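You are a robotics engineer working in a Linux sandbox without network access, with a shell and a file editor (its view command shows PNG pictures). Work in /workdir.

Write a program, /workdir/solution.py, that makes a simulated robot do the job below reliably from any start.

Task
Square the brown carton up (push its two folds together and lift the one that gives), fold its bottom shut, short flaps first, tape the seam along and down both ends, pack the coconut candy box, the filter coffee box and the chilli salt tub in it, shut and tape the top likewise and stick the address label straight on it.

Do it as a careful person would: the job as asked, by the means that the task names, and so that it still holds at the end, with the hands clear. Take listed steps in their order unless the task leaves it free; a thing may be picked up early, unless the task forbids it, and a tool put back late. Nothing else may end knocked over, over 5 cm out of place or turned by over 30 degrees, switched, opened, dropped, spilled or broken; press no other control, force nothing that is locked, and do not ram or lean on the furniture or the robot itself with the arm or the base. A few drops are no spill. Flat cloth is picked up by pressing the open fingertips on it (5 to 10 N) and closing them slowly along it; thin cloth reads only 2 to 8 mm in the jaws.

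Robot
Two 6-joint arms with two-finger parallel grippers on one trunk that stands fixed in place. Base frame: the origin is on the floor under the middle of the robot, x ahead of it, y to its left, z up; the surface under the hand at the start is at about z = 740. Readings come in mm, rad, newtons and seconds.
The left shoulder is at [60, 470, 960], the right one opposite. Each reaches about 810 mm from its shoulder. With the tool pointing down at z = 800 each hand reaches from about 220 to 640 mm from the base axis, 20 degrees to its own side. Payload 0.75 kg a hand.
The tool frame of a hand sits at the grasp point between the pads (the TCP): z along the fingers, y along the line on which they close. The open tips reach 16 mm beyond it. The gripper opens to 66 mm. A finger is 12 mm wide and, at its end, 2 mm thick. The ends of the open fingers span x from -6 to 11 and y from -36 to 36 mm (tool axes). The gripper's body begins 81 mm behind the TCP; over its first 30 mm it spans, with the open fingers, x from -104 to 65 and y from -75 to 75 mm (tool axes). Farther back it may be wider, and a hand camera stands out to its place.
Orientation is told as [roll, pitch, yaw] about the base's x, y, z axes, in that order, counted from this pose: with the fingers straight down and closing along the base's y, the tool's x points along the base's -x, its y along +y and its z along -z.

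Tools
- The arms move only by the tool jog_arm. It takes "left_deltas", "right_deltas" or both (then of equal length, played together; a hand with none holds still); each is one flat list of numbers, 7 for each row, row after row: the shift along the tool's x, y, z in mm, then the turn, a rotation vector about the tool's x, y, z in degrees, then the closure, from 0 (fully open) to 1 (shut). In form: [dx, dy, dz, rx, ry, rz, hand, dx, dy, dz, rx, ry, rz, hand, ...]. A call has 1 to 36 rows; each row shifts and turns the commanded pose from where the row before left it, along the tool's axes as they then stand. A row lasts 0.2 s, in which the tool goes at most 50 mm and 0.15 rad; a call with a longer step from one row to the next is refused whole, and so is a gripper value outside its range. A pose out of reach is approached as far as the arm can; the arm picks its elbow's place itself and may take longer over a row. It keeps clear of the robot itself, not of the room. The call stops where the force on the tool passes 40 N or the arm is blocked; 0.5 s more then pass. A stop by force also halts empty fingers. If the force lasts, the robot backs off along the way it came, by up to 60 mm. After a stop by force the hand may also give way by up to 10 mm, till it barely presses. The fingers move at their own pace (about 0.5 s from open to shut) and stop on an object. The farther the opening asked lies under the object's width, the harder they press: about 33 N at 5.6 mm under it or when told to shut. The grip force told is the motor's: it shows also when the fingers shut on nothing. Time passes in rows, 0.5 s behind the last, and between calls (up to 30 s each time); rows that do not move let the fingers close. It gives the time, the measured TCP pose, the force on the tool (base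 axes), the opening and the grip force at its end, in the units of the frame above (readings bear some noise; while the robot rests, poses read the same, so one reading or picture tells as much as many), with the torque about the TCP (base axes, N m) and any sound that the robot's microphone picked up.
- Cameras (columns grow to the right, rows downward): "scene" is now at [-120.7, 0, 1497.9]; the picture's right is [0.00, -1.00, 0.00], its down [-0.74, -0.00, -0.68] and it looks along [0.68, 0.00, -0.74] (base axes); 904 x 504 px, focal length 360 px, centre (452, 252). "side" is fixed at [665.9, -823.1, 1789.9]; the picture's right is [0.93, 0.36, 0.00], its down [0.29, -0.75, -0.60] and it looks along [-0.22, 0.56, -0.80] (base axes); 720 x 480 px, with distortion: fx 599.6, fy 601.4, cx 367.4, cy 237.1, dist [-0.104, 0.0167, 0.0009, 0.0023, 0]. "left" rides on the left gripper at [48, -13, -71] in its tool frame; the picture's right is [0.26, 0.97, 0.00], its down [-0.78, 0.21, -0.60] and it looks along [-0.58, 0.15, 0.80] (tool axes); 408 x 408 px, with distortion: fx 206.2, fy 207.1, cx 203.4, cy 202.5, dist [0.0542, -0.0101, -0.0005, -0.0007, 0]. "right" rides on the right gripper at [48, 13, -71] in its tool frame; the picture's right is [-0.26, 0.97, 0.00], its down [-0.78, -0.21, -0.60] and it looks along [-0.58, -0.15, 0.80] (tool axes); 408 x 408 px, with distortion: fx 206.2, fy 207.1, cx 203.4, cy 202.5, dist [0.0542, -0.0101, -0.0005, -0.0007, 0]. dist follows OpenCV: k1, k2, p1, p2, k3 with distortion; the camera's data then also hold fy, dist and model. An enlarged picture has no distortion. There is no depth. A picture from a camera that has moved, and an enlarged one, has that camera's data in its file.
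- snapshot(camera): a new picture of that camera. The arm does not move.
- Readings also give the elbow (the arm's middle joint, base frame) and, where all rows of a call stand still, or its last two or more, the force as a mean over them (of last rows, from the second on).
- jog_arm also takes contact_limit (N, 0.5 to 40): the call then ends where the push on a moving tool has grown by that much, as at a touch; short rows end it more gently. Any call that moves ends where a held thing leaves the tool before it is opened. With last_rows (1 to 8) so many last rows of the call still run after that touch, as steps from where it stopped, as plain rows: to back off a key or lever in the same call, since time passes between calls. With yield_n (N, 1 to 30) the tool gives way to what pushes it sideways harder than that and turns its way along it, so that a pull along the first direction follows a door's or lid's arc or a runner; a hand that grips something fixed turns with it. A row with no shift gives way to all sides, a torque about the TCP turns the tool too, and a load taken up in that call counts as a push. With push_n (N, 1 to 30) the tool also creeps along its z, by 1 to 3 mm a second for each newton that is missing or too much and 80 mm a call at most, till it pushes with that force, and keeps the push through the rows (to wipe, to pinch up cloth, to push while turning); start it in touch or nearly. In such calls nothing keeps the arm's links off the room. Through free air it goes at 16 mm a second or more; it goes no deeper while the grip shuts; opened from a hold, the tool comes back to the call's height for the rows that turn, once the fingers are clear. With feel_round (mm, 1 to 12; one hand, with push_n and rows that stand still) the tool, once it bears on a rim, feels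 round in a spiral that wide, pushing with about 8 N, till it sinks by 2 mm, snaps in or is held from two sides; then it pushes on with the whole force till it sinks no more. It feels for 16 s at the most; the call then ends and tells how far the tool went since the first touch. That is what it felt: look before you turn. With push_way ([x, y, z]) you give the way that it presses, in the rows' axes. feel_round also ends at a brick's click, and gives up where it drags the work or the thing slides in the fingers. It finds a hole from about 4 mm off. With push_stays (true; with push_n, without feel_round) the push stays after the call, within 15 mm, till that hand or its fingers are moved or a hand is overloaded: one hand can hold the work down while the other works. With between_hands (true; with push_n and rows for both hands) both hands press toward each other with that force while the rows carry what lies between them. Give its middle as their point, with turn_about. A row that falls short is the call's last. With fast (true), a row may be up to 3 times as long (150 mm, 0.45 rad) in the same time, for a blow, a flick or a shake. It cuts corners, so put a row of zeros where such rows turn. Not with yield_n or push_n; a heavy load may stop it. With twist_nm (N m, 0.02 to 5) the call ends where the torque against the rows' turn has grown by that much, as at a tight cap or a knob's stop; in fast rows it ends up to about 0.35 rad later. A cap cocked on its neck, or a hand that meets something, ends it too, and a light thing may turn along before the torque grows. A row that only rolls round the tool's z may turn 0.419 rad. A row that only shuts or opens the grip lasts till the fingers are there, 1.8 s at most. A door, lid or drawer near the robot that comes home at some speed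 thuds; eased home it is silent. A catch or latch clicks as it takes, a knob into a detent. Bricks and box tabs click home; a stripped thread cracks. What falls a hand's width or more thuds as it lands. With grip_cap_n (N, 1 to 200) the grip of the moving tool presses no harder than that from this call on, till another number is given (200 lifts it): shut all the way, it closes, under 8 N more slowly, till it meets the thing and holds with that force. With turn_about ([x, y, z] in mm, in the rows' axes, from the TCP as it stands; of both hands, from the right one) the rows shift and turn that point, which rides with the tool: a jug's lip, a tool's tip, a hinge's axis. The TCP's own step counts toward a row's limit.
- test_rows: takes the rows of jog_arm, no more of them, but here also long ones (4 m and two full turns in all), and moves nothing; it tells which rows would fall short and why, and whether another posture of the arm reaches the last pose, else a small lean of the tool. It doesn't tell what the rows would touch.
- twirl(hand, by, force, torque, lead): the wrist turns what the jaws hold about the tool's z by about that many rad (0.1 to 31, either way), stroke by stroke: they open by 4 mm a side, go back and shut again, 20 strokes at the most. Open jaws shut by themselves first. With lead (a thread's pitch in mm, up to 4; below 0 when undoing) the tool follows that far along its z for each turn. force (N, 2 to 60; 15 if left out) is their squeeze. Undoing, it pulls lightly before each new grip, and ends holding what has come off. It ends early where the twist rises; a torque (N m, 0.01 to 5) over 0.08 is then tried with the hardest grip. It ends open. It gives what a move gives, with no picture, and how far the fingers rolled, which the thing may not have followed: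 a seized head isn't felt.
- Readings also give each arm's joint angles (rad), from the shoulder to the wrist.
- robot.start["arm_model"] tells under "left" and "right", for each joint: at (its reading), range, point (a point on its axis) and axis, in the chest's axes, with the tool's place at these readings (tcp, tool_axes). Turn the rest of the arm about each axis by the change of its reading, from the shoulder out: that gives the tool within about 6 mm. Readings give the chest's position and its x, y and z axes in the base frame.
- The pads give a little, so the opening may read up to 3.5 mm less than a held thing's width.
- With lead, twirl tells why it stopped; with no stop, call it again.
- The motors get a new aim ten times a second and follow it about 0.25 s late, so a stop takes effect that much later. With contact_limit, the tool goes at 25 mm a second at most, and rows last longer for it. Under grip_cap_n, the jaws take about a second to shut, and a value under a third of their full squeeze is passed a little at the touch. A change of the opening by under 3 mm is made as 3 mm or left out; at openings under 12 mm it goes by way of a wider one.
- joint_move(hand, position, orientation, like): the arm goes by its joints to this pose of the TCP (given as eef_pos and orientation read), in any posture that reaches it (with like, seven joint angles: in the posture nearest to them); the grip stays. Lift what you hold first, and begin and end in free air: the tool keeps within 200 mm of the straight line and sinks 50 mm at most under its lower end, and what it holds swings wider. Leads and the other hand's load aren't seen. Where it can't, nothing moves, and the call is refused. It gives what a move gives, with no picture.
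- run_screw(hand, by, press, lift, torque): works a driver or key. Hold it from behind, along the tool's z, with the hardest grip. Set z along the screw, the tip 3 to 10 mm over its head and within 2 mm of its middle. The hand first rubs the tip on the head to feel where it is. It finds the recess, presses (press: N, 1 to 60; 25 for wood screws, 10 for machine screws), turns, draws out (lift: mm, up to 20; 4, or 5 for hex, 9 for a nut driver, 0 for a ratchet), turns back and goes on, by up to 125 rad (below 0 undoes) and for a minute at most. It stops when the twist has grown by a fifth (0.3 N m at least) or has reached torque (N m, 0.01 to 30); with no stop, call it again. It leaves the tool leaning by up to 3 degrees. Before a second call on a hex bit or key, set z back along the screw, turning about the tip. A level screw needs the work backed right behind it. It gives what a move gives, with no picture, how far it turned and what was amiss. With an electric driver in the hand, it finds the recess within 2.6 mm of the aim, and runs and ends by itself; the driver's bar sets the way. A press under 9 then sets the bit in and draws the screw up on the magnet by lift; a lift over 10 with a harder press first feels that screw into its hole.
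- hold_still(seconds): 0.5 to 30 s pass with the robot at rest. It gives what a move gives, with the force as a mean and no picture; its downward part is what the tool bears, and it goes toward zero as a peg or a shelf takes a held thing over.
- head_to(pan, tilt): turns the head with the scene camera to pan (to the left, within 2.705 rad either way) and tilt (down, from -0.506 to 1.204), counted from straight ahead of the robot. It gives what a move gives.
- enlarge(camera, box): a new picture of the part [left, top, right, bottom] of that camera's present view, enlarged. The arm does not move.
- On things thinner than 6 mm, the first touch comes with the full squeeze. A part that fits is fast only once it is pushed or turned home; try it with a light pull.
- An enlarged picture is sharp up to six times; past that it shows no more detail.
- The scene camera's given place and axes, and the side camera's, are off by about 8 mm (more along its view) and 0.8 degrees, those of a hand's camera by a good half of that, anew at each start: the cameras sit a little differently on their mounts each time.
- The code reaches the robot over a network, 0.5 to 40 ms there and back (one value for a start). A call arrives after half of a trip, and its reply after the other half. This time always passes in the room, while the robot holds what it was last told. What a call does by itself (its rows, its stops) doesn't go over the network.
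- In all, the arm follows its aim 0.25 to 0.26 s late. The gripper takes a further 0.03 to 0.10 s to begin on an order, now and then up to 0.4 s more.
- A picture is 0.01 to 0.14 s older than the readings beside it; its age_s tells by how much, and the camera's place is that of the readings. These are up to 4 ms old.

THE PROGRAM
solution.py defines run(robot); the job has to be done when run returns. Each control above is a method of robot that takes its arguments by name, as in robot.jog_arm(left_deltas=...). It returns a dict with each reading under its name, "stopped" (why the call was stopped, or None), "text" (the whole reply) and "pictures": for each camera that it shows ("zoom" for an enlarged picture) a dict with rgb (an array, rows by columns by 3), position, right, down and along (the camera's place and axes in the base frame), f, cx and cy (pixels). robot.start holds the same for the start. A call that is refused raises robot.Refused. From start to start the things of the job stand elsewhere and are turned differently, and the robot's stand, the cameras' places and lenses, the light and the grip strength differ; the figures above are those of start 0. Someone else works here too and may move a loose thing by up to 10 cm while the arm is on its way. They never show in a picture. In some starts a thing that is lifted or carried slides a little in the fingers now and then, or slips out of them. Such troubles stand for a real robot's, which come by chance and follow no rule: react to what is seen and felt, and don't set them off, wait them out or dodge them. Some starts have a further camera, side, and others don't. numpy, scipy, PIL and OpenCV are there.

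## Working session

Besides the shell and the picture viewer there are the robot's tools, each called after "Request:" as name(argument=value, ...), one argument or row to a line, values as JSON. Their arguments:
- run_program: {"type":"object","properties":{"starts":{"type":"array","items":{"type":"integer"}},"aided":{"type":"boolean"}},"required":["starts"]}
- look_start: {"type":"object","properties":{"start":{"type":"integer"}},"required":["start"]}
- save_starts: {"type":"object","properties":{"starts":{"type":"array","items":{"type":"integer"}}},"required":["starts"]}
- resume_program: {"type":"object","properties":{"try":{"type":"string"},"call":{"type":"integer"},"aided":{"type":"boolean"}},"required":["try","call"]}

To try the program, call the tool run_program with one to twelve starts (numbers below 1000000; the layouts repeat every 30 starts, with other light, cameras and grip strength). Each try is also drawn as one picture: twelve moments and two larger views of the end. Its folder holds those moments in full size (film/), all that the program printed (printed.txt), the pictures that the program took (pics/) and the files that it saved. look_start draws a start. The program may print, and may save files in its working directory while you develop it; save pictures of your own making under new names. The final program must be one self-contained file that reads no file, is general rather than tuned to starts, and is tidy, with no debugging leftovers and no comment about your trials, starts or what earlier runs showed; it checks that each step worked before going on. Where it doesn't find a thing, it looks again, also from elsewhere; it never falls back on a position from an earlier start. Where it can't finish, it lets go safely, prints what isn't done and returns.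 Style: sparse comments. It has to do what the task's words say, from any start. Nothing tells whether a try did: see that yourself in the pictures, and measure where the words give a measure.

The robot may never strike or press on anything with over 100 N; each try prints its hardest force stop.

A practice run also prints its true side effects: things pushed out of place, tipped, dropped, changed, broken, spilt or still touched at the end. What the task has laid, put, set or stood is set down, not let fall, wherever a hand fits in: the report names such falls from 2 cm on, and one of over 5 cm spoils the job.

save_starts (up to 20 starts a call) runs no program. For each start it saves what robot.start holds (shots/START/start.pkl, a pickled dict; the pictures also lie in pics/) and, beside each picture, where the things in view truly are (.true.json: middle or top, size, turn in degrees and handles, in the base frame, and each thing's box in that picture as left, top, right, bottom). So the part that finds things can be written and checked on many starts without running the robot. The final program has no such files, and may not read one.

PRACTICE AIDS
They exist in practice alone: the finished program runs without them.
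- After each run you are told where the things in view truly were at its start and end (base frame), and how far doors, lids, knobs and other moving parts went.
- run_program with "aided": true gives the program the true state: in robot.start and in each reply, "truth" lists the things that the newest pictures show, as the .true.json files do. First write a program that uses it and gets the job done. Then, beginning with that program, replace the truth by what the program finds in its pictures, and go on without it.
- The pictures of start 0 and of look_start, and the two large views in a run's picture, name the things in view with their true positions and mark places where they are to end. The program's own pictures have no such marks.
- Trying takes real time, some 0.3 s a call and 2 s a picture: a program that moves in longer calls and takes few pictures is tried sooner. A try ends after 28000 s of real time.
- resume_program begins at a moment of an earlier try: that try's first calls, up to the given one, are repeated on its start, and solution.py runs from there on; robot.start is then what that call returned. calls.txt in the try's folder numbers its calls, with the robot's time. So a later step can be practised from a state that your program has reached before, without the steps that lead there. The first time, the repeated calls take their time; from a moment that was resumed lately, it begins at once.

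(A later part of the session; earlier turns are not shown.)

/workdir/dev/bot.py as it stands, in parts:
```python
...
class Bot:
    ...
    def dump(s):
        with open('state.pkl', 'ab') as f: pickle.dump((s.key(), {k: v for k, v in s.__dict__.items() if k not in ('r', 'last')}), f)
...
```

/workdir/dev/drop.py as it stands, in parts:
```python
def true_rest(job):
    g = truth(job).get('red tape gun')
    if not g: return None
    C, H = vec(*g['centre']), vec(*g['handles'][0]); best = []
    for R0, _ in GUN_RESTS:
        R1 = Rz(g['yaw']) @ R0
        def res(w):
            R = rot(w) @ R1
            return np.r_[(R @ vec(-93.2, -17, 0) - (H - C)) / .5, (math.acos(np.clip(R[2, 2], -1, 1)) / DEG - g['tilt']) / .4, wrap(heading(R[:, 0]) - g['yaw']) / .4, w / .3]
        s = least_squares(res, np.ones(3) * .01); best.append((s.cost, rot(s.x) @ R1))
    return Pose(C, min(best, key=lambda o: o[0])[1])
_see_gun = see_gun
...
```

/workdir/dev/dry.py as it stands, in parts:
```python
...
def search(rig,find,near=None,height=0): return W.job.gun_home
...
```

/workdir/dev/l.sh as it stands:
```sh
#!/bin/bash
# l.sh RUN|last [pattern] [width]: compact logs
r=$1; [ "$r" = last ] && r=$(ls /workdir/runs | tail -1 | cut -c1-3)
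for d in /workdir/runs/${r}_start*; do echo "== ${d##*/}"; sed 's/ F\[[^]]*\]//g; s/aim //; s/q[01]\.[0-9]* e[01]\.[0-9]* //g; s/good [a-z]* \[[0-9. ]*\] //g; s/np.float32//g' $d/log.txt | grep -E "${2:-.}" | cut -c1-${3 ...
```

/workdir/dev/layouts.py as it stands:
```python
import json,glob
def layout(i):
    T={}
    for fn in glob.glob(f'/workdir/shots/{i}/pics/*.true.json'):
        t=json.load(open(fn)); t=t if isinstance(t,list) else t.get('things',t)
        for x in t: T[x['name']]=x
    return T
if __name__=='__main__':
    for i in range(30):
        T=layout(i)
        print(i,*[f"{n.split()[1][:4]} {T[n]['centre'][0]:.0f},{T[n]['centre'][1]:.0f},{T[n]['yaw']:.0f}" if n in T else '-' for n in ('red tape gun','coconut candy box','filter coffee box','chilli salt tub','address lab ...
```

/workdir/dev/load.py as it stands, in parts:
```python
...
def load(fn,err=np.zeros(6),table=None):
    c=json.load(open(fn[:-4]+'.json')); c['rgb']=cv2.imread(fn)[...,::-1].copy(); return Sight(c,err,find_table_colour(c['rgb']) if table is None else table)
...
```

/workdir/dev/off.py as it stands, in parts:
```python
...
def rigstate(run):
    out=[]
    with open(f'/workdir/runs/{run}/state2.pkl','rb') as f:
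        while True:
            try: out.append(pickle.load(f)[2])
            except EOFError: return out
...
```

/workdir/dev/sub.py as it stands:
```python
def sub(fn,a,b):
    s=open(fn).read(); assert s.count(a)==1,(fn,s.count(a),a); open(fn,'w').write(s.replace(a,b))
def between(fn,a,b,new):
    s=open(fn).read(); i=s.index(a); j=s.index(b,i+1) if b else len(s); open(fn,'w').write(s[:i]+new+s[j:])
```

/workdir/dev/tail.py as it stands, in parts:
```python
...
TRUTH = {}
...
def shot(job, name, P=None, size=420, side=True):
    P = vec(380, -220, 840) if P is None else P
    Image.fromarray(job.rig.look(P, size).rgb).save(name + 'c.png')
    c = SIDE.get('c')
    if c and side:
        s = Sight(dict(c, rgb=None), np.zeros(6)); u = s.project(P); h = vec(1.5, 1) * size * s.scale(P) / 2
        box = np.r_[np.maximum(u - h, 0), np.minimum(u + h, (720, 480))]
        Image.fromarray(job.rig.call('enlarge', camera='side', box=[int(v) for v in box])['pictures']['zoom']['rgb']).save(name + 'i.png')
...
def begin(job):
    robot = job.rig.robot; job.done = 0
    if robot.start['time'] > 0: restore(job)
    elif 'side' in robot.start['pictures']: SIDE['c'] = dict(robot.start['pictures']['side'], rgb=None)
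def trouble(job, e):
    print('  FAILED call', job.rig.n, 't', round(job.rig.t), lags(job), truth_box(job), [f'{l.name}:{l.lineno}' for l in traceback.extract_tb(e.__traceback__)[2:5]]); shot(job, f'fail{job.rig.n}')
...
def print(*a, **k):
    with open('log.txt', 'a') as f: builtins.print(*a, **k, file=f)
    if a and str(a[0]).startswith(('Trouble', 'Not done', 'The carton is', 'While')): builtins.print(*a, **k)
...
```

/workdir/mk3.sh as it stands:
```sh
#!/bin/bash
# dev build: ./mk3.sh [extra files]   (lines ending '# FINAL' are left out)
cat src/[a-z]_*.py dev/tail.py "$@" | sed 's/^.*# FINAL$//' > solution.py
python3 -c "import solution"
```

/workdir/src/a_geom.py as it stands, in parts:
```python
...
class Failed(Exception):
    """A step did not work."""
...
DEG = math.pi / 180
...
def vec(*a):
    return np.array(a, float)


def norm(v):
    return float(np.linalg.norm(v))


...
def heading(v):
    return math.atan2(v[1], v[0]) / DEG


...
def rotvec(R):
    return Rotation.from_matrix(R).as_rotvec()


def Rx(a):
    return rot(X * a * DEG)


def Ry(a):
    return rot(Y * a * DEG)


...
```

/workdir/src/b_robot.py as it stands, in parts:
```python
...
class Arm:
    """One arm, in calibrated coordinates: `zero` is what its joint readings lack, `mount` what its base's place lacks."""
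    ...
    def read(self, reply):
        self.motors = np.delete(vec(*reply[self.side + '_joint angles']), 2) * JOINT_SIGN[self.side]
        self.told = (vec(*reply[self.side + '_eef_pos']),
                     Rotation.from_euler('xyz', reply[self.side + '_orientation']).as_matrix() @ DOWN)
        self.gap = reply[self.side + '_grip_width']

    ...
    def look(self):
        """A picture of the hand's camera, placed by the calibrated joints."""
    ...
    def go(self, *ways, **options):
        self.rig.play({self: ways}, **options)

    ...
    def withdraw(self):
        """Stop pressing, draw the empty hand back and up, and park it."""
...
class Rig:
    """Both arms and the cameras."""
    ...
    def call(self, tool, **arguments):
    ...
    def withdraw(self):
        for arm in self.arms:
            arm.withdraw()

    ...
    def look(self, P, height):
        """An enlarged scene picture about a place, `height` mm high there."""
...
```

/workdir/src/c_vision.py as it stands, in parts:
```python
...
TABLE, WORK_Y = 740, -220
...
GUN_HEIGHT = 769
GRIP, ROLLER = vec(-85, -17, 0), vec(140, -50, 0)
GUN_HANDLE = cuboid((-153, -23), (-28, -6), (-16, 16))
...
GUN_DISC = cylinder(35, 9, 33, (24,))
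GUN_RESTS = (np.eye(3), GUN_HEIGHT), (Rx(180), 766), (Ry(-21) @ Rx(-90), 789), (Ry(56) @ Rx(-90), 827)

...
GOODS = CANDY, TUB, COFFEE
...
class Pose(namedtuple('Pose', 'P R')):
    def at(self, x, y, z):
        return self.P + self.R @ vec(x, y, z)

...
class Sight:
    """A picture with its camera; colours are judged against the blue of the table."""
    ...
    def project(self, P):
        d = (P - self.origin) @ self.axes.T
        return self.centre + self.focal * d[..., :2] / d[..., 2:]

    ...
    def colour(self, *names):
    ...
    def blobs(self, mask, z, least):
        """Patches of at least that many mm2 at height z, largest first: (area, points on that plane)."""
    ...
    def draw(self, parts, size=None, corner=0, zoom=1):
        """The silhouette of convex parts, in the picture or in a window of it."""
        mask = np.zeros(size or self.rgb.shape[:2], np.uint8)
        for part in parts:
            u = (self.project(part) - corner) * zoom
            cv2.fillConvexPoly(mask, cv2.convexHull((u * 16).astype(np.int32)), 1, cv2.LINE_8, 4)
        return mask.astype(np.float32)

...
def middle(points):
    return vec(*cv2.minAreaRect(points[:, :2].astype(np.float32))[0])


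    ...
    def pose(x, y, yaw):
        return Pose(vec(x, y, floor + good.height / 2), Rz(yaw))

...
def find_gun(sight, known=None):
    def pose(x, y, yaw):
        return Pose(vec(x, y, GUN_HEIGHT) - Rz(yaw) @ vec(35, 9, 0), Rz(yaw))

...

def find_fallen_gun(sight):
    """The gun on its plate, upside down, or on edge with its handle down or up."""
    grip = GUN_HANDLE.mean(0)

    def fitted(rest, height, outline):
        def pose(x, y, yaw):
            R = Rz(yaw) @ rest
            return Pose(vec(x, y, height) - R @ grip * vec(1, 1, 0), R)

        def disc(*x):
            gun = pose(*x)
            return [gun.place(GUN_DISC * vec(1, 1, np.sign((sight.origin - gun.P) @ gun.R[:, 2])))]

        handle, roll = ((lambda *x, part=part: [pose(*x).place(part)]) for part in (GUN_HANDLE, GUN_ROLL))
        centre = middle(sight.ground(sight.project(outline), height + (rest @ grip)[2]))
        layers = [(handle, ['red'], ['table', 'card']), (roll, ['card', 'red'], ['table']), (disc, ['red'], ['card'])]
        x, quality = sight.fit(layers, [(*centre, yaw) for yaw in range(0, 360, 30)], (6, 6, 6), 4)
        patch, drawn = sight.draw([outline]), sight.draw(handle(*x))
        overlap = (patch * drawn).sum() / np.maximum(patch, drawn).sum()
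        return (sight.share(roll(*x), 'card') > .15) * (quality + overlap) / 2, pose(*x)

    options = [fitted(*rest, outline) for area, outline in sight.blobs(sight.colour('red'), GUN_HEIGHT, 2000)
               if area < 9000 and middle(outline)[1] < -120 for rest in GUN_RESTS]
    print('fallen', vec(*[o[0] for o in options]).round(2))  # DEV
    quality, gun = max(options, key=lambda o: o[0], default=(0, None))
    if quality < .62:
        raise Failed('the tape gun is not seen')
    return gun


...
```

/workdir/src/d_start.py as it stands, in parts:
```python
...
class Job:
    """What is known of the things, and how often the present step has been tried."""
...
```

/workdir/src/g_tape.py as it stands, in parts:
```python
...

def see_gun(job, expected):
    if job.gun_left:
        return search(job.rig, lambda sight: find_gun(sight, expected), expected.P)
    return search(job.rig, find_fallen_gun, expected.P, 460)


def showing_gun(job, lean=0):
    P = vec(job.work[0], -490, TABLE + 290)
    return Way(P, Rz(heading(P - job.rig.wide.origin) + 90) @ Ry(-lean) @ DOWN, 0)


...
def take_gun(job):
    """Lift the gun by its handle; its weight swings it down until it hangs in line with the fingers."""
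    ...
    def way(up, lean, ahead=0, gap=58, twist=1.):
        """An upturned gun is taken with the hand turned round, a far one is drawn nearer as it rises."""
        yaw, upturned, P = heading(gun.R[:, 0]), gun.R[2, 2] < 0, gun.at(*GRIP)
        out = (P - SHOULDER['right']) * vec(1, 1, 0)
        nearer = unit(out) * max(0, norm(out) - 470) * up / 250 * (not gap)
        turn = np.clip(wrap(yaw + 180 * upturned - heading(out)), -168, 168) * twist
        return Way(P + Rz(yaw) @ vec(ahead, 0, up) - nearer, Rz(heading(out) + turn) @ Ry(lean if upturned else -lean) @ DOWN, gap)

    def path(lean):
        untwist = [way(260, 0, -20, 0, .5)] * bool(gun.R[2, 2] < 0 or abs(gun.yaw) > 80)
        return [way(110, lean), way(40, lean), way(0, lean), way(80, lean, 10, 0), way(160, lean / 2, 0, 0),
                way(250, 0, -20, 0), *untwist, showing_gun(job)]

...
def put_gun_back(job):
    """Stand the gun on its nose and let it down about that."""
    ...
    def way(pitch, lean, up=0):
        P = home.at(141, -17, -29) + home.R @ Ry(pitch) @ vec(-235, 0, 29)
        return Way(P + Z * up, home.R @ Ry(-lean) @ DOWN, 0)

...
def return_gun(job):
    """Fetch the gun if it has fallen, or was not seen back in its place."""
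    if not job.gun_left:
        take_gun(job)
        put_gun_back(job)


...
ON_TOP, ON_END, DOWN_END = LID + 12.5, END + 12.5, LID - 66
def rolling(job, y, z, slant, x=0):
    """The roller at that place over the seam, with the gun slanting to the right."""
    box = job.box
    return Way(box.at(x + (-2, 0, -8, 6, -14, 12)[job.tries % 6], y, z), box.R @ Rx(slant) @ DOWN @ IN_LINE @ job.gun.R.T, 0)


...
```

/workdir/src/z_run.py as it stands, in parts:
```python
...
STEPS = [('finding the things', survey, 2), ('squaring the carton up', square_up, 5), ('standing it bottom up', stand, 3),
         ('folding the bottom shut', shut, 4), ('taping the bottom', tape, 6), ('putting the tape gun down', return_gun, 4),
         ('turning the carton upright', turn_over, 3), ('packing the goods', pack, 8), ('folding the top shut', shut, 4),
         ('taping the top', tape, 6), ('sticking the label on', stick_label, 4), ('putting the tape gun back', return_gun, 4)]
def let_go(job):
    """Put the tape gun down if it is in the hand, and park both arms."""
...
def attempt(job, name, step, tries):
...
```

```bash
cd /workdir && dev/l.sh last 'TRUE|Trouble|back|STOP|fallen' 130 | head -70
```

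```text
== 093_start1
Trouble the right arm has no way through [[330.0, -563.0, 869.0], [330.0, -563.0, 769.0], [329.0, -558.0, 781.0], [327.0, -548.0, 
Trouble the right arm has no way through [[338.0, -568.0, 869.0], [338.0, -568.0, 769.0], [337.0, -563.0, 781.0], [336.0, -553.0, 
Trouble the right arm has no way through [[338.0, -568.0, 869.0], [338.0, -568.0, 769.0], [337.0, -563.0, 781.0], [336.0, -553.0, 
== 093_start25
fallen [0 0 0 0 0.49 0.36 0.76 0.33 0 0 0 0]
TRUE 62 [406 -425 789] yaw -18 up [0.35 -0.94 0] seen (array([-5, 2, -1]), 0)
fallen [0 0 0 0 0.48 0.39 0.34 0.51 0.92 0.6 0.64 0.26]
TRUE 70 [374 -504 769] yaw -31 up [0 0 1] seen (array([-3, 2, 0]), 1)
back [-2.803 1.587 0] -1.5
fallen [0 0 0 0 0.4 0.37 0.76 0.34 0 0 0 0]
TRUE 109 [407 -426 789] yaw -19 up [0.35 -0.94 0] seen (array([-4, 2, 0]), 1)
fallen [0 0 0 0 0.49 0.39 0.33 0.54 0.93 0.59 0.64 0.2]
TRUE 117 [380 -488 769] yaw -32 up [0 0 1] seen (array([-2, 0, 0]), 0)
back [-6.233 0.5878 0] -1.2499999999999858
fallen [0 0 0 0 0.38 0.36 0.64 0.52 0 0 0 0]
TRUE 152 [509 -459 827] yaw -18 up [-0.75 -0.66 0] seen (array([130, -113, -127]), 155)
fallen [0.91 0.77 0.74 0.16 0.45 0 0 0 0.36 0.43 0.32 0.19]
TRUE 160 [491 -559 769] yaw 22 up [0 0 1] seen (array([-5, 3, 0]), 0)
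back [-3.221 0.9599 0] -1.75
== 093_start26
fallen [0 0 0 0 0 0 0 0]
fallen [0.36 0.3 0.49 0]
fallen []
fallen [0 0 0 0 0 0 0 0 0 0 0 0]
TRUE 73 [387 -480 788] yaw 8 up [0.38 -0.92 0] seen None
fallen [0 0 0 0 0 0 0 0 0 0 0 0 0.49 0.43 0.35 0.26]
fallen [0.49 0.43 0.35 0.27]
fallen []
fallen [0 0 0 0 0.49 0.43 0.36 0.18 0 0 0 0]
TRUE 92 [390 -539 769] yaw 2 up [0 0 1] seen None
back [-4.45 -1.646 0] -0.5
fallen [0 0 0 0 0.71 0.5 0.67 0.61 0.36 0.39 0.43 0.4 0 0 0 0]
TRUE 127 [481 -463 827] yaw 11 up [-0.74 -0.67 0] seen (array([128, -122, -133]), 97)
fallen [0.72 0.61 0.88 0 0.38 0.3 0.49 0.32 0 0 0 0]
TRUE 135 [416 -557 789] yaw 12 up [0.35 -0.94 0] seen (array([3, 0, 0]), 1)
Trouble the tape gun stays on its edge
fallen [0.72 0.61 0.88 0.41 0 0 0 0 0.38 0.3 0.49 0.32 0 0 0 0]
TRUE 141 [416 -557 789] yaw 12 up [0.35 -0.94 0] seen (array([1, 1, 0]), 1)
fallen [0 0 0 0 0.93 0.78 0 0 0.48 0.44 0.32 0.17 0.48 0.44 0.32 0]
TRUE 149 [425 -623 769] yaw 7 up [0 0 1] seen (array([-1, 2, 0]), 1)
back [-0.7683 0.4441 0] -1.0
fallen [0 0 0 0 0.69 0.49 0.65 0.6 0.34 0.37 0.41 0.39 0 0 0 0]
TRUE 184 [485 -465 827] yaw 9 up [-0.75 -0.67 0] seen (array([128, -120, -133]), 98)
fallen [0.75 0.61 0.9 0 0.39 0.32 0.49 0.32 0 0 0 0]
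TRUE 192 [421 -549 789] yaw 7 up [0.35 -0.94 0] seen (array([0, 1, -1]), 1)
Trouble the tape gun stays on its edge
fallen [0.74 0.61 0.9 0.48 0 0 0 0 0.39 0.32 0.49 0.32 0 0 0 0]
TRUE 198 [421 -549 789] yaw 7 up [0.35 -0.94 0] seen (array([0, 1, -1]), 1)
fallen [0 0 0 0 0.94 0.76 0 0 0.49 0.44 0.33 0.24 0.49 0.44 0.33 0]
TRUE 206 [427 -619 769] yaw -2 up [0 0 1] seen (array([-1, 3, 0]), 1)
back [-3.16 -0.6614 0] -0.5
```

```bash
cd /workdir && sed -i 's/Ry(56) @ Rx(-90), 827/Ry(48) @ Rx(-90), 827/' src/c_vision.py && ./mk3.sh && cat dev/falltest.py && python3 dev/falltest.py 093
```

```text
exec(open('dev/off.py').read().replace("l if not l.endswith('# DEV') else ''","l if not l.endswith('# DEV') or 'fallen' in l else ''"))
for d in sorted(sum([glob.glob(f'runs/{p}_*') for p in sys.argv[1:]],[])):
    seen=set()
    for f in sorted(glob.glob(d+'/fallen*.pkl'),key=lambda f:int(f.split('fallen')[1][:-4])):
        pic,err,tc,P,R=pickle.load(open(f,'rb')); k=tuple((P/8).round())
        if k in seen: continue
        seen.add(k); s=Sight(pic,err,tc); T=Pose(P,R)
        try: g=find_fallen_gun(s); r=((g.at(*GRIP)-T.at(*GRIP)).round(),(g.at(35,9,0)-T.at(35,9,0)).round(),round(norm(rotvec(g.R@R.T))/DEG))
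        except Failed: r=None
        print('    ',f[5:],P[2],R[2].round(1),r)
fallen [0.48 0.36 0.75 0.34 0.   0.   0.   0.  ]
     093_start25/fallen62.pkl 789.0 [ 0.4 -0.9  0. ] (array([-6.,  3., -1.]), array([-6.,  1.,  0.]), 1)
fallen [0.49 0.39 0.34 0.74 0.92 0.6  0.66 0.13]
     093_start25/fallen70.pkl 769.0 [ 0. -0.  1.] (array([-3.,  2., -0.]), array([-3.,  0.,  0.]), 1)
fallen [0.   0.   0.   0.   0.49 0.39 0.33 0.75 0.93 0.59 0.65 0.16]
     093_start25/fallen117.pkl 769.0 [-0.  0.  1.] (array([-4.,  2.,  0.]), array([-4.,  1., -0.]), 0)
fallen [0.   0.   0.   0.   0.38 0.35 0.63 0.9 ]
     093_start25/fallen152.pkl 827.0 [-0.7 -0.7  0. ] (array([-7.,  1., -0.]), array([-6.,  2.,  0.]), 1)
fallen [0.92 0.77 0.75 0.27 0.36 0.42 0.32 0.31 0.   0.   0.   0.  ]
     093_start25/fallen160.pkl 769.0 [ 0. -0.  1.] (array([-7.,  5., -0.]), array([-5.,  3.,  0.]), 1)
fallen [0.   0.   0.   0.   0.   0.   0.   0.   0.   0.   0.   0.   0.35 0.31 0.49 0.  ]
     093_start26/fallen73.pkl 788.0 [ 0.4 -0.9 -0. ] None
fallen [0.   0.   0.   0.   0.49 0.44 0.35 0.  ]
     093_start26/fallen92.pkl 769.0 [ 0. -0.  1.] None
fallen [0.68 0.5  0.66 0.92 0.36 0.38 0.44 0.33 0.   0.   0.   0.  ]
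     093_start26/fallen127.pkl 827.0 [-0.7 -0.7  0. ] (array([-2., -1.,  0.]), array([-2.,  1., -0.]), 2)
fallen [0.   0.   0.   0.   0.72 0.   0.87 0.5  0.38 0.3  0.49 0.29 0.   0.   0.49 0.  ]
     093_start26/fallen135.pkl 789.0 [ 0.4 -0.9  0. ] (array([ 1.,  1., -0.]), array([ 2., -2.,  0.]), 2)
fallen [0.94 0.78 0.   0.27 0.   0.25 0.   0.   0.48 0.44 0.32 0.36 0.48 0.45 0.32 0.  ]
     093_start26/fallen149.pkl 769.0 [-0.  0.  1.] (array([-1.,  2.,  0.]), array([-0., -0., -0.]), 1)
fallen [0.69 0.49 0.65 0.93 0.35 0.37 0.4  0.32 0.   0.   0.   0.  ]
     093_start26/fallen184.pkl 827.0 [-0.7 -0.7  0. ] (array([-1., -1., -0.]), array([-1.,  1.,  0.]), 1)
fallen [0.   0.   0.   0.   0.76 0.   0.9  0.36 0.39 0.32 0.49 0.29 0.38 0.   0.49 0.  ]
     093_start26/fallen192.pkl 789.0 [ 0.4 -0.9 -0. ] (array([ 0.,  1., -1.]), array([ 0., -1.,  0.]), 1)
fallen [0.   0.27 0.   0.   0.94 0.76 0.   0.32 0.49 0.44 0.33 0.51 0.49 0.44 0.33 0.  ]
     093_start26/fallen206.pkl 769.0 [-0.  0.  1.] (array([-1.,  3.,  0.]), array([-0.,  0., -0.]), 1)
```

```bash
cd /workdir && cat > /tmp/v1.py <<'EOF'
exec(open('dev/off.py').read())
from PIL import Image
ims=[]
for f in ['runs/093_start26/fallen73.pkl','runs/093_start26/fallen92.pkl','runs/093_start25/fallen62.pkl']:
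    pic,err,tc,P,R=pickle.load(open(f,'rb')); s=Sight(pic,err,tc)
    m=np.zeros_like(s.rgb); m[s.colour('red')]=(255,0,0); m[s.colour('card')]=(200,160,60); m[s.colour('table')]=(0,0,200)
    ims.append(np.hstack([s.rgb,m])); print([(round(a),middle(o).round()) for a,o in s.blobs(s.colour('red'),GUN_HEIGHT,1000)])
im=Image.fromarray(np.vstack(ims)); im.resize((1100,int(im.height*1100/im.width))).save('v/a.png')
EOF
python3 /tmp/v1.py
```

```text
[(10162, array([ 295., -535.])), (8975, array([ 239., -772.])), (8933, array([ 218., -240.])), (8339, array([ 373., -879.])), (4864, array([ 430., -464.])), (1017, array([ 165., -697.]))]
[(13356, array([ 244., -789.])), (12309, array([ 373., -900.])), (9397, array([ 278., -520.])), (7771, array([ 217., -265.])), (4476, array([ 444., -547.])), (1023, array([ 165., -697.]))]
[(8215, array([ 376., -421.])), (5179, array([ 346., -809.])), (1121, array([ 168., -687.]))]
```

View /workdir/v/a.png

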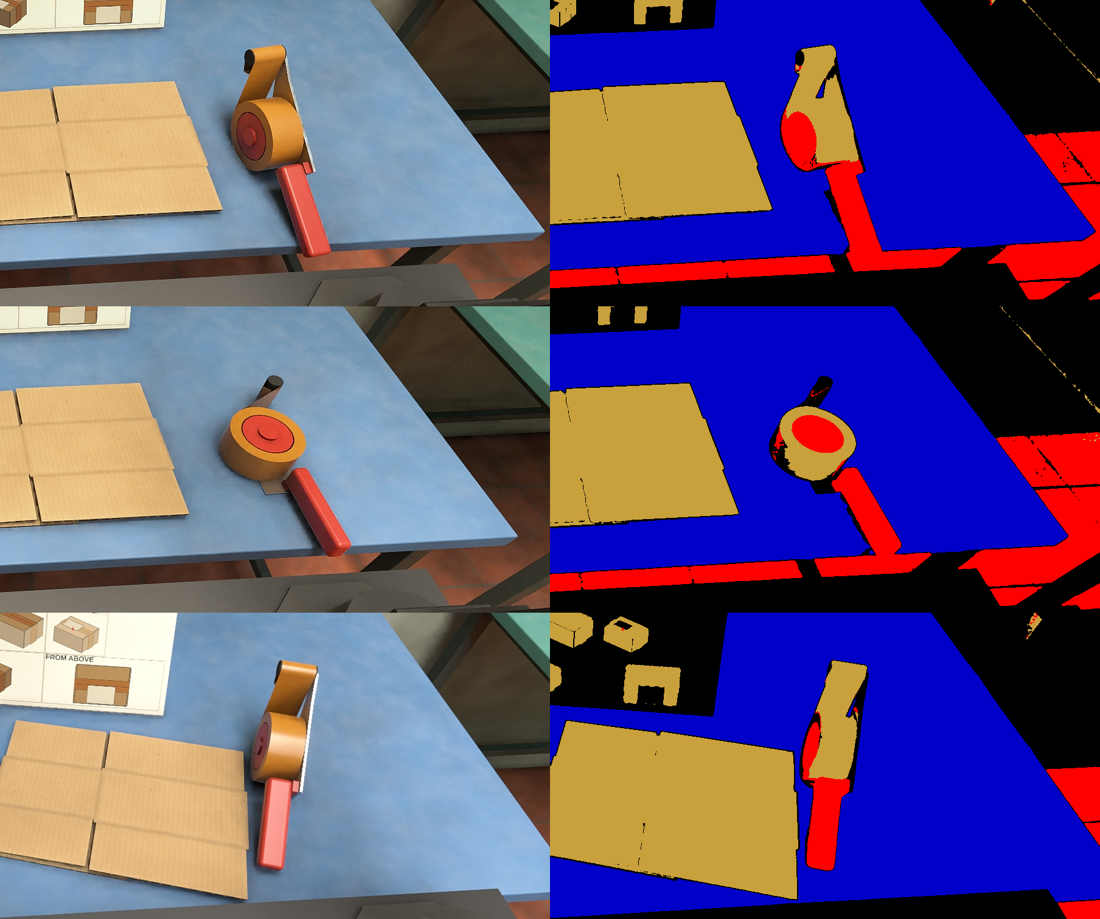

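```bash
cd /workdir && cat > /tmp/ed4.py <<'EOF'
import sys; sys.path.insert(0,'dev')
from sub import *
sub('src/c_vision.py', '''def find_fallen_gun(sight):
    """The gun on its plate, upside down, or on edge with its handle down or up."""
    grip = GUN_HANDLE.mean(0)
''', '''def find_fallen_gun(sight, known):
    """The gun on its plate, upside down, or on edge with its handle down or up."""
    grip = GUN_HANDLE.mean(0)
    table = sight.draw([outline for _, outline in sight.blobs(sight.colour('table'), TABLE, 20000)[:1]]) > 0
''')
sub('src/c_vision.py', "patch, drawn = sight.draw([outline]), sight.draw(handle(*x))", "patch, drawn = sight.draw([outline]), sight.draw(handle(*x)) * table")
sub('src/c_vision.py', """sight.blobs(sight.colour('red'), GUN_HEIGHT, 2000)
               if area < 9000""", """sight.blobs(sight.colour('red') & table, GUN_HEIGHT, 2000)
               if area < 12000""")
sub('src/c_vision.py', """    if quality < .62:
        raise Failed('the tape gun is not seen')
    return gun
""", """    return gun if quality > .62 else find_gun(sight, known)
""")
between('src/g_tape.py', "def see_gun(job, expected):", "def showing_gun(", '''def see_gun(job, expected):
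    find, height = (find_gun, 260) if job.gun_left else (find_fallen_gun, 460)
    return search(job.rig, lambda sight: find(sight, expected), expected.P, height)


''')
EOF
python3 /tmp/ed4.py; ./mk3.sh; sed -i 's/find_fallen_gun(s)/find_fallen_gun(s,None)/' dev/falltest.py; python3 dev/falltest.py 093 091 | sed 's/array//g' | cut -c1-140
```

```text
fallen [0.58 0.54 0.49 0.42]
     091_start60/fallen72.pkl 798.0 [ 0.3 -0.9  0. ] None
fallen [0.48 0.42 0.39 0.74]
     091_start60/fallen80.pkl 769.0 [ 0. -0.  1.] (([-62., -66., 133.]), ([-35.,   1.,  26.]), 118)
fallen [0.82 0.64 0.76 0.35 0.48 0.42 0.41 0.78]
     091_start60/fallen96.pkl 769.0 [ 0. -0.  1.] (([-0., -9., -0.]), ([-2., -9.,  0.]), 1)
fallen [0.19 0.36 0.39 0.6 ]
     091_start60/fallen129.pkl 827.0 [-0.9  0.4 -0. ] None
fallen [0.67 0.79 0.66 0.24]
     091_start60/fallen137.pkl 767.0 [ 0.1  0.  -1. ] (([-9., -7.,  5.]), ([ -4., -12.,  -3.]), 5)
fallen [0.26 0.29 0.88 0.21]
     091_start65/fallen77.pkl 789.0 [ 0.4 -0.9  0. ] (([-1.,  4., -0.]), ([0., 5., 0.]), 1)
fallen [0.49 0.39 0.   0.76 0.95 0.53 0.64 0.41]
     091_start65/fallen85.pkl 769.0 [ 0. -0.  1.] (([ 1.,  1., -0.]), ([1., 1., 0.]), 0)
fallen []
     091_start65/fallen111.pkl 992.0 [-0.9  0.4 -0. ] None
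fallen [0.77 0.77 0.72 0.26]
     091_start72/fallen72.pkl 779.0 [ 0.1  0.  -1. ] (([ 8.,  3., -4.]), ([ 46.,  44., -12.]), 178)
fallen [0.93 0.67 0.77 0.75 0.48 0.42 0.63 0.55]
     091_start72/fallen94.pkl 777.0 [-0.1 -0.   1. ] (([ 12.,   0., -13.]), ([11.,  0., -6.]), 3)
fallen [0.92 0.76 0.77 0.23 0.47 0.43 0.34 0.29]
     091_start72/fallen124.pkl 769.0 [ 0. -0.  1.] (([9., 8., 0.]), ([ 8.,  9., -0.]), 1)
fallen [0.34 0.39 0.49 0.33]
     091_start72/fallen168.pkl 785.0 [ 0.5 -0.8  0.2] None
fallen [0.38 0.38 0.47 0.23 0.53 0.66 0.69 0.7 ]
     091_start72/fallen177.pkl 789.0 [ 0.5 -0.8  0.4] (([-14.,  45., 138.]), ([-77.,  55.,  -3.]), 80)
fallen [0.39 0.4  0.48 0.55 0.63 0.66 0.61 0.73]
     091_start72/fallen199.pkl 789.0 [0.1 0.8 0.6] (([-27.,  33., 135.]), ([-68.,  73.,  -5.]), 146)
fallen [0.39 0.4  0.48 0.54 0.63 0.66 0.56 0.72]
     091_start72/fallen214.pkl 788.0 [ 0.4 -0.7  0.7] (([-27.,  32., 133.]), ([-69.,  74.,   0.]), 82)
fallen [0.48 0.36 0.75 0.34]
     093_start25/fallen62.pkl 789.0 [ 0.4 -0.9  0. ] (([-6.,  3., -1.]), ([-6.,  1.,  0.]), 1)
fallen [0.49 0.39 0.34 0.74 0.92 0.6  0.66 0.13]
     093_start25/fallen70.pkl 769.0 [ 0. -0.  1.] (([-3.,  2., -0.]), ([-3.,  0.,  0.]), 1)
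fallen [0.49 0.39 0.33 0.75 0.93 0.59 0.65 0.16]
     093_start25/fallen117.pkl 769.0 [-0.  0.  1.] (([-4.,  2.,  0.]), ([-4.,  1., -0.]), 0)
fallen [0.38 0.35 0.63 0.9 ]
     093_start25/fallen152.pkl 827.0 [-0.7 -0.7  0. ] (([-7.,  1., -0.]), ([-6.,  2.,  0.]), 1)
fallen [0.92 0.77 0.75 0.27 0.36 0.42 0.32 0.31]
     093_start25/fallen160.pkl 769.0 [ 0. -0.  1.] (([-7.,  5., -0.]), ([-5.,  3.,  0.]), 1)
fallen [0.72 0.   0.9  0.   0.35 0.31 0.49 0.  ]
     093_start26/fallen73.pkl 788.0 [ 0.4 -0.9 -0. ] (([-3.,  4.,  3.]), ([-2.,  0.,  0.]), 2)
fallen [0.95 0.75 0.78 0.   0.49 0.44 0.35 0.  ]
     093_start26/fallen92.pkl 769.0 [ 0. -0.  1.] (([-1.,  1.,  0.]), ([-1., -1.,  0.]), 1)
fallen [0.68 0.5  0.66 0.92 0.36 0.38 0.44 0.33]
     093_start26/fallen127.pkl 827.0 [-0.7 -0.7  0. ] (([-2., -1.,  0.]), ([-2.,  1., -0.]), 2)
fallen [0.72 0.   0.87 0.5  0.38 0.3  0.49 0.29]
     093_start26/fallen135.pkl 789.0 [ 0.4 -0.9  0. ] (([ 1.,  1., -0.]), ([ 2., -2.,  0.]), 2)
fallen [0.94 0.78 0.   0.27 0.48 0.44 0.32 0.36]
     093_start26/fallen149.pkl 769.0 [-0.  0.  1.] (([-1.,  2.,  0.]), ([-0., -0., -0.]), 1)
fallen [0.69 0.49 0.65 0.93 0.35 0.37 0.4  0.32]
     093_start26/fallen184.pkl 827.0 [-0.7 -0.7  0. ] (([-1., -1., -0.]), ([-1.,  1.,  0.]), 1)
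fallen [0.76 0.   0.9  0.36 0.39 0.32 0.49 0.29]
     093_start26/fallen192.pkl 789.0 [ 0.4 -0.9 -0. ] (([ 0.,  1., -1.]), ([ 0., -1.,  0.]), 1)
fallen [0.94 0.76 0.   0.32 0.49 0.44 0.33 0.51]
     093_start26/fallen206.pkl 769.0 [-0.  0.  1.] (([-1.,  3.,  0.]), ([-0.,  0., -0.]), 1)
```

```bash
cd /workdir && cat > /tmp/ed5.py <<'EOF'
import sys; sys.path.insert(0,'dev')
from sub import *
sub('src/c_vision.py', "GUN_RESTS = (np.eye(3), GUN_HEIGHT), (Rx(180), 766), (Ry(-21) @ Rx(-90), 789), (Ry(48) @ Rx(-90), 827)",
 "GUN_RESTS = (np.eye(3), GUN_HEIGHT, 0), (Rx(180), 766, 0), (Ry(-21) @ Rx(-90), 789, 0), (Ry(48) @ Rx(-90), 827, .16)")
sub('src/c_vision.py', "def fitted(rest, height, outline):", "def fitted(rest, height, handicap, outline):")
sub('src/c_vision.py', "* (quality + overlap) / 2, pose(*x)", "* (quality + overlap) / 2 - handicap, pose(*x)")
sub('dev/drop.py', "for R0, _ in GUN_RESTS", "for R0, *_ in GUN_RESTS")
EOF
python3 /tmp/ed5.py; ./mk3.sh; python3 dev/falltest.py 091 | sed 's/array//g' | cut -c1-140 | grep -v ^fallen; cat > /tmp/v2.py <<'EOF'
exec(open('dev/off.py').read())
import glob
# gun at home in the saved start pictures: does the fallen finder agree with the plain one?
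for d in sorted(glob.glob('runs/092_*')):
    pass
EOF
cat dev/off.py
```

```text
     091_start60/fallen72.pkl 798.0 [ 0.3 -0.9  0. ] None
     091_start60/fallen80.pkl 769.0 [ 0. -0.  1.] None
     091_start60/fallen96.pkl 769.0 [ 0. -0.  1.] (([-0., -9., -0.]), ([-2., -9.,  0.]), 1)
     091_start60/fallen129.pkl 827.0 [-0.9  0.4 -0. ] None
     091_start60/fallen137.pkl 767.0 [ 0.1  0.  -1. ] (([-9., -7.,  5.]), ([ -4., -12.,  -3.]), 5)
     091_start65/fallen77.pkl 789.0 [ 0.4 -0.9  0. ] (([-1.,  4., -0.]), ([0., 5., 0.]), 1)
     091_start65/fallen85.pkl 769.0 [ 0. -0.  1.] (([ 1.,  1., -0.]), ([1., 1., 0.]), 0)
     091_start65/fallen111.pkl 992.0 [-0.9  0.4 -0. ] None
     091_start72/fallen72.pkl 779.0 [ 0.1  0.  -1. ] (([ 8.,  3., -4.]), ([ 46.,  44., -12.]), 178)
     091_start72/fallen94.pkl 777.0 [-0.1 -0.   1. ] (([ 12.,   0., -13.]), ([11.,  0., -6.]), 3)
     091_start72/fallen124.pkl 769.0 [ 0. -0.  1.] (([9., 8., 0.]), ([ 8.,  9., -0.]), 1)
     091_start72/fallen168.pkl 785.0 [ 0.5 -0.8  0.2] None
     091_start72/fallen177.pkl 789.0 [ 0.5 -0.8  0.4] (([ -3., -16.,  11.]), ([10.,  7., -5.]), 28)
     091_start72/fallen199.pkl 789.0 [0.1 0.8 0.6] (([ 14., -18.,  -1.]), ([ 25., -13., -34.]), 133)
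     091_start72/fallen214.pkl 788.0 [ 0.4 -0.7  0.7] (([ 20., -15.,  -3.]), ([ 25., -14., -29.]), 132)
"""Offline helpers: exec(open('dev/off.py').read())"""
import sys, glob, json, pickle
src=''.join(open(f).read() for f in sorted(glob.glob('/workdir/src/[a-z]_*.py')))
exec('\n'.join(l if not l.endswith('# DEV') else '' for l in src.split('\n')))
from PIL import Image
np.set_printoptions(linewidth=200,suppress=True,precision=2)
def rigstate(run):
    out=[]
    with open(f'/workdir/runs/{run}/state2.pkl','rb') as f:
        while True:
            try: out.append(pickle.load(f)[2])
            except EOFError: return out
def sight_of(run,name):
    st=rigstate(run)[-1][1]
    f=f'/workdir/runs/{run}/pics/{name}.png'
    pic=json.load(open(f[:-3]+'json')); pic['rgb']=np.array(Image.open(f).convert('RGB'))
    return Sight(pic,st['camera_error'],st['table_colour'])
def overlay(s,shapes,out):
    a=s.rgb.copy(); b=np.zeros_like(a)
    for n,c in (('table',(0,0,160)),('card',(200,150,60)),('red',(255,0,0)),('green',(0,255,0)),('white',(255,255,255))): b[s.colour(n)]=c
    for sh,c in zip(shapes,((0,255,0),(255,0,255),(0,255,255))):
        cs=cv2.findContours(s.draw(sh).astype(np.uint8),cv2.RETR_LIST,cv2.CHAIN_APPROX_NONE)[0]
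        for im in (a,b): cv2.drawContours(im,cs,-1,c,1)
    im=np.hstack([a,b]); im=cv2.resize(im,None,fx=1400/im.shape[1],fy=1400/im.shape[1],interpolation=cv2.INTER_AREA); Image.fromarray(im).save(out)
def zoom_at(run,call):
    """Sight of the last enlarge call up to that call."""
    calls=[l.split() for l in open(f'/workdir/runs/{run}/calls.txt') if l[0].isdigit()]
    z=[int(c[0]) for c in calls if c[-1]=='enlarge']; fs=sorted(glob.glob(f'/workdir/runs/{run}/pics/*zoom.png'),key=lambda f:int(f.split('/')[-1].split('_')[0]))
    return sight_of(run,[f for c,f in zip(z[-len(fs):],fs) if c<=call][-1].split('/')[-1][:-4])
def stack(fs,out='/tmp/o.png'):
    ims=[Image.open(f) for f in fs]; W=Image.new('RGB',(max(i.width for i in ims),sum(i.height for i in ims))); y=0
    for i in ims: W.paste(i,(0,y)); y+=i.height
    W.save(out)
```

```bash
cd /workdir && cat > dev/hometest.py <<'EOF'
exec(open('dev/off.py').read())
runs=[d.split('/')[-1] for p in sys.argv[1:] for d in sorted(glob.glob(f'runs/{p}_*'))]
_fg=find_gun
for run in runs:
    sts=rigstate(run); h=sts[-1][0]['gun_home']; home=Pose(*h[1:]); st=sts[-1][1]; out=[]
    for f in sorted(glob.glob(f'runs/{run}/pics/*_zoom.json'),key=lambda f:int(f.split('/')[-1].split('_')[0]))[40:]:
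        pic=json.load(open(f))
        if pic['position'][2]<1400: continue
        pic['rgb']=np.zeros((2,2,3)); s=Sight(pic,st['camera_error'],st['table_colour']); im=Image.open(f[:-4]+'png')
        if norm(s.project(home.P)-vec(*im.size)/2)>25: continue
        pic['rgb']=np.array(im.convert('RGB')); s=Sight(pic,st['camera_error'],st['table_colour'])
        def find_gun(*a): out.append('fb'); return _fg(*a)
        try: g=find_fallen_gun(s,home); out.append((round(norm(g.at(*GRIP)-home.at(*GRIP))),round(norm(rotvec(g.R@home.R.T))/DEG)))
        except Failed: out.append(None)
        if len(out)>=4: break
    print(run,out,flush=True)
EOF
(python3 dev/hometest.py 086 087 089 > /tmp/h1.txt & python3 dev/hometest.py 090 > /tmp/h2.txt; wait); cat /tmp/h1.txt /tmp/h2.txt
```

```text
086_start11 [(6, 0), (6, 0), (1, 0), (2, 1)]
086_start13 []
086_start14 []
086_start19 [(2, 0), (3, 1), (5, 1), (5, 1)]
086_start25 [(2, 0), (1, 0), (2, 2), 'fb', (3, 1)]
086_start26 [(4, 1), (5, 1), (0, 0), (1, 1)]
087_start30 [(2, 0), (1, 0), (4, 0), (4, 0)]
087_start31 [(3, 2), (3, 2), (1, 2), (1, 2)]
087_start34 [(2, 0), 'fb', (2, 0), (8, 2)]
087_start42 [(1, 0), (1, 0), (1, 0), (3, 1)]
087_start43 [(0, 1), (2, 1), (3, 1), (3, 1)]
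087_start44 [(1, 1), (1, 1), (7, 1), (8, 1)]
087_start46 [(2, 0), (2, 0), (1, 2), (2, 2)]
087_start57 [(2, 0), (3, 0), (25, 4), (8, 0)]
089_start32 [(5, 0), (5, 0), (1, 2), (3, 0)]
089_start34 [(2, 0), 'fb', (2, 1), (2, 0)]
089_start35 [(2, 0), (2, 0), (12, 3), (66, 97)]
089_start36 [(1, 0), (0, 0), (0, 0), (1, 0)]
089_start37 [(4, 1), (5, 1), (3, 1)]
089_start38 [(1, 0), (0, 0), (3, 0), (4, 0)]
089_start39 [(6, 2), (5, 1), (2, 0), (2, 1)]
089_start46 [(5, 0), (5, 1), (1, 2), (2, 2)]
090_start63 [(7, 0), (7, 1), (4, 1), (4, 2)]
090_start65 [(0, 0), (0, 0), (2, 0), (4, 0)]
090_start67 [(3, 1), (2, 1), (4, 0), (3, 0)]
090_start70 [(2, 0), (1, 0), (3, 1), (2, 1)]
090_start75 [(5, 0), (6, 0), (4, 1), (3, 2)]
090_start77 [(1, 0), (1, 0), (6, 1), (6, 1)]
090_start80 [(4, 0), (3, 0), (3, 1), (3, 1)]
090_start81 [(2, 1), (2, 1), (3, 1), (3, 1)]
090_start82 [(1, 1), (1, 1), (2, 1), (2, 1)]
090_start83 [(1, 0), (1, 1), (10, 1)]
090_start84 [(1, 1), (3, 1), (4, 0), (2, 1)]
090_start88 [(1, 0), (1, 0), (4, 0), (4, 0)]
```

```bash
cd /workdir && awk '$1>=205 && $1<=256' runs/092_start145/calls.txt | awk '{printf "%s:%s:%s ", $1,$2,substr($4,1,3)}'; echo; echo; awk '$1>=205 && $1<=260' runs/092_start141/calls.txt | awk '{printf "%s:%s:%s ", $1,$2,substr($4,1,3)}'; echo; for s in 143 148 145; do echo $s; grep -n hold_still runs/092_start$s/calls.txt | tr '\n' ' '; done; sed -i 's/^GOODS = CANDY, TUB, COFFEE/GOODS = CANDY, COFFEE, TUB/' src/c_vision.py; (python3 dev/dry.py $(seq 0 14) > /tmp/d1.txt & python3 dev/dry.py $(seq 15 29) > /tmp/d2.txt; wait); cat /tmp/d1.txt /tmp/d2.txt | cut -c1-260
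```

```text
205:310.7:joi 206:311.9:jog 207:311.9:enl 208:313.8:jog 209:315.7:jog 210:316.4:jog 211:320.8:jog 212:321.5:jog 213:322.6:jog 214:323.3:jog 215:324.2:jog 216:324.9:jog 217:327.2:jog 218:328.3:jog 219:330.1:jog 220:330.8:jog 221:332.1:jog 222:332.8:jog 223:333.6:jog 224:334.9:jog 225:340.6:jog 226:341.6:jog 227:343.5:jog 228:345.8:jog 229:347.8:jog 230:348.5:jog 231:349.2:jog 232:350.5:jog 233:351.2:jog 234:352.0:jog 235:352.9:jog 236:354.6:jog 237:357.2:jog 238:358.4:jog 239:359.7:jog 240:362.6:jog 241:364.8:joi 242:368.0:jog 243:369.5:hol 244:371.7:jog 245:372.8:joi 246:375.5:joi 247:377.1:joi 248:378.3:jog 249:380.8:joi 250:382.1:joi 251:382.8:jog 252:383.7:jog 253:383.7:enl 254:383.9:enl 255:384.0:enl 256:384.0:enl 

205:310.6:joi 206:311.9:jog 207:311.9:enl 208:313.9:jog 209:315.8:jog 210:316.6:jog 211:321.0:jog 212:321.9:jog 213:323.3:jog 214:324.0:jog 215:324.8:jog 216:325.5:jog 217:327.6:jog 218:328.8:jog 219:330.5:jog 220:331.3:jog 221:332.6:jog 222:333.4:jog 223:334.7:jog 224:340.5:jog 225:341.4:jog 226:343.4:jog 227:345.9:jog 228:347.9:jog 229:348.6:jog 230:349.3:jog 231:350.7:jog 232:351.4:jog 233:352.2:jog 234:353.2:jog 235:355.1:jog 236:357.6:jog 237:358.6:jog 238:359.9:jog 239:362.9:jog 240:365.0:joi 241:367.4:jog 242:372.7:jog 243:374.1:jog 244:375.8:jog 245:375.9:enl 246:378.8:joi 247:380.5:joi 248:381.2:jog 249:382.6:joi 250:384.5:joi 251:385.8:joi 252:387.1:jog 253:388.0:jog 254:388.0:enl 255:388.3:enl 256:388.3:enl 257:388.4:enl 258:388.4:enl 259:390.3:joi 260:392.9:joi 
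143
116:116 157.8 s hold_still 149:149 217.1 s hold_still 161:161 239.6 s hold_still 332:332 486.2 s hold_still 454:454 652.8 s hold_still 464:464 675.1 s hold_still 148
117:117 157.6 s hold_still 150:150 218.5 s hold_still 160:160 238.1 s hold_still 315:315 468.2 s hold_still 437:437 638.7 s hold_still 447:447 660.6 s hold_still 145
116:116 157.1 s hold_still 149:149 216.4 s hold_still 159:159 235.9 s hold_still 243:243 369.5 s hold_still 462:462 705.5 s hold_still 472:472 727.7 s hold_still 501:501 772.7 s hold_still 0 | 6turn_over.turn_over.r-things=-0 | 7pack.withdraw.r-room=1 | 7pack.withdraw/jump.r-room=1 | ['lgreen', 'rgreen', 'lred', 'rred', 'lcard', 'rcard']
1 | ['lgreen', 'rgreen', 'lred', 'rred', 'lcard', 'rcard']
2 | 7pack.withdraw.r-room=3 | 7pack.withdraw/jump.r-room=3 | ['rgreen', 'lred', 'rred', 'lcard', 'rcard']
3 | ['lgreen', 'rgreen', 'lred', 'rred', 'rcard']
4 | 7pack.pick.l-things=-0 | ['lgreen', 'rgreen', 'lred', 'rred', 'lcard', 'rcard']
5 | 1square_up.square.l-things=3 | ['lgreen', 'rgreen', 'rred', 'lcard', 'rcard']
6 | ['lgreen', 'rgreen', 'lred', 'rred', 'lcard', 'rcard']
7 | ['rgreen', 'lred', 'rred', 'lcard', 'rcard']
8 | ['lgreen', 'rgreen', 'lred', 'rred', 'lcard', 'rcard']
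9 | 7pack.withdraw.r-room=3 | 7pack.withdraw/jump.r-room=3 | ['lgreen', 'rgreen', 'lred', 'rred', 'lcard', 'rcard']
10 | ['lgreen', 'rgreen', 'lred', 'rred', 'lcard', 'rcard']
11 | ['lgreen', 'rgreen', 'lred', 'rred', 'lcard', 'rcard']
12 | 6turn_over.turn_over.r-things=-0 | 7pack.withdraw.r-room=1 | 7pack.withdraw/jump.r-room=1 | ['rgreen', 'lred', 'rred', 'lcard', 'rcard']
13 | 1square_up.crack.r-things=-1 | 6turn_over.turn_over.r-things=-0 | 7pack.withdraw.r-room=3 | 7pack.withdraw/jump.r-room=3 | ['lgreen', 'rgreen', 'lred', 'rred', 'rcard']
14 | 6turn_over.turn_over.r-things=-0 | 7pack.withdraw.r-room=3 | 7pack.withdraw/jump.r-room=3 | ['lgreen', 'rgreen', 'lred', 'rred', 'lcard', 'rcard']
15 | 1square_up.square.l-things=3 | ['rgreen', 'lred', 'rred', 'lcard', 'rcard']
16 | 3shut.crease/jump.r-jumpbox=5 | 7pack.pick.l-things=2 | ['lgreen', 'rgreen', 'lred', 'rred', 'lcard', 'rcard']
17 | 7pack.pick/jump.r-jumpbox=-3 | ['lgreen', 'rgreen', 'rred', 'lcard', 'rcard']
18 | ['lgreen', 'rgreen', 'lred', 'rred', 'lcard', 'rcard']
19 | 1square_up.square.l-things=1 | 6turn_over.turn_over.r-things=-0 | 7pack.withdraw.r-room=4 | 7pack.withdraw/jump.r-room=4 | 7pack.pick/jump.r-jumpbox=6 | ['lred', 'rred', 'rcard', 'draggreen', 'draggreen', 'rgreen']
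20 | ['lgreen', 'rgreen', 'lred', 'rred', 'lcard', 'rcard']
21 | ['rgreen', 'lred', 'rred', 'lcard', 'rcard']
22 | ['rgreen', 'lred', 'rred', 'lcard', 'rcard']
23 | 7pack.withdraw.r-room=2 | 7pack.withdraw/jump.r-room=2 | ['lgreen', 'rgreen', 'lred', 'rred', 'lcard', 'rcard']
24 | 1square_up.make_room.r-things=-9 | 1square_up.withdraw.r-things=-3 | 1square_up.crack.r-things=-7 | 1square_up.square.r-things=1 | ['lgreen', 'rgreen', 'lred', 'rred', 'lcard', 'rcard']
25 | 1square_up.square.l-things=-2 | 7pack.withdraw.r-room=1 | 7pack.withdraw/jump.r-room=1 | 7pack.pick.l-things=3 | ['rgreen', 'lred', 'rred', 'lcard', 'rcard']
26 | 1square_up.square.l-things=2 | ['rred', 'lcard', 'rcard', 'draggreen', 'lgreen', 'rgreen']
27 | 1square_up.square.l-things=3 | 2stand.stand.l-things=1 | 8shut.crease/jump.r-jumpbox=7 | ['rgreen', 'lred', 'rred', 'lcard', 'rcard']
28 | 3shut.crease/jump.r-jumpbox=7 | 7pack.withdraw.r-room=1 | 7pack.withdraw/jump.r-room=1 | 8shut.crease/jump.r-jumpbox=8 | ['lgreen', 'rgreen', 'lred', 'rred', 'lcard', 'rcard']
29 | 7pack.withdraw.r-room=3 | 7pack.withdraw/jump.r-room=3 | ['lgreen', 'rgreen', 'lred', 'rred', 'lcard', 'rcard']
```

```bash
cd /workdir
cat > dev/drop2.py <<'EOF'

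def see_gun(job, expected):
    if job.gun_left: return _see_gun(job, expected)
    try: gun, err = _see_gun(job, expected), None
    except Failed as e: gun, err = None, e
    TRUTH.pop('red tape gun', None); job.rig.look(expected.P, 500); r = job.rig.call('enlarge', camera='scene', box=[452, 200, 752, 400])
    T = true_rest(job); n = job.rig.n
    if T:
        s = job.rig.look(T.P, 460); pickle.dump((s.picture, job.rig.camera_error, job.rig.table_colour, T.P, T.R), open(f'fallen{n}.pkl', 'wb'))
        print('TRUE', n, T.P, 'yaw', round(heading(T.R[:, 0])), 'up', T.R[2].round(2), 'seen', gun and ((gun.at(*GRIP) - T.at(*GRIP)).round(), round(norm(rotvec(gun.R @ T.R.T)) / DEG)))
    else: print('TRUE', n, 'none', gun and gun.P); shot(job, f'none{n}', expected.P, 700, False)
    if err: raise err
    return gun
COUNT = [None]
_row = Arm.row
def row(arm, way):
    r = _row(arm, way)
    if arm.side == 'right' and arm.held and COUNT[0] is not None:
        COUNT[0] -= 1
        if COUNT[0] == 0: print('DROP at', way.P.round())
        if -5 < COUNT[0] <= 0: r[6] = .45
    return r
Arm.row = row
def run(robot):
    job = Job(Rig(robot)); begin(job)
    for step in STEPS[:4]:
        if not attempt(job, *step): return
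    job.rig.withdraw()
    rng = np.random.default_rng(int(job.gun_home.P[0] * 1000))
    for k in range(8):
        COUNT[0] = int(rng.integers(14, 85))
        try:
            take_gun(job); job.right.go(rolling(job, -ON_END - 120, DOWN_END + 30, 30), turn=.14); put_gun_back(job)
        except Failed as e:
            COUNT[0] = None; print('Trouble', e); let_go(job)
        COUNT[0] = None
        for job.tries in range(3):
            try: return_gun(job); break
            except Failed as e: print('Trouble', e); trouble(job, e); let_go(job)
        job.tries = 0
        print('RESULT', k, bool(job.gun_left))
        if not job.gun_left: return
EOF
./mk3.sh dev/drop.py dev/drop2.py
```

```text
(no output)
```

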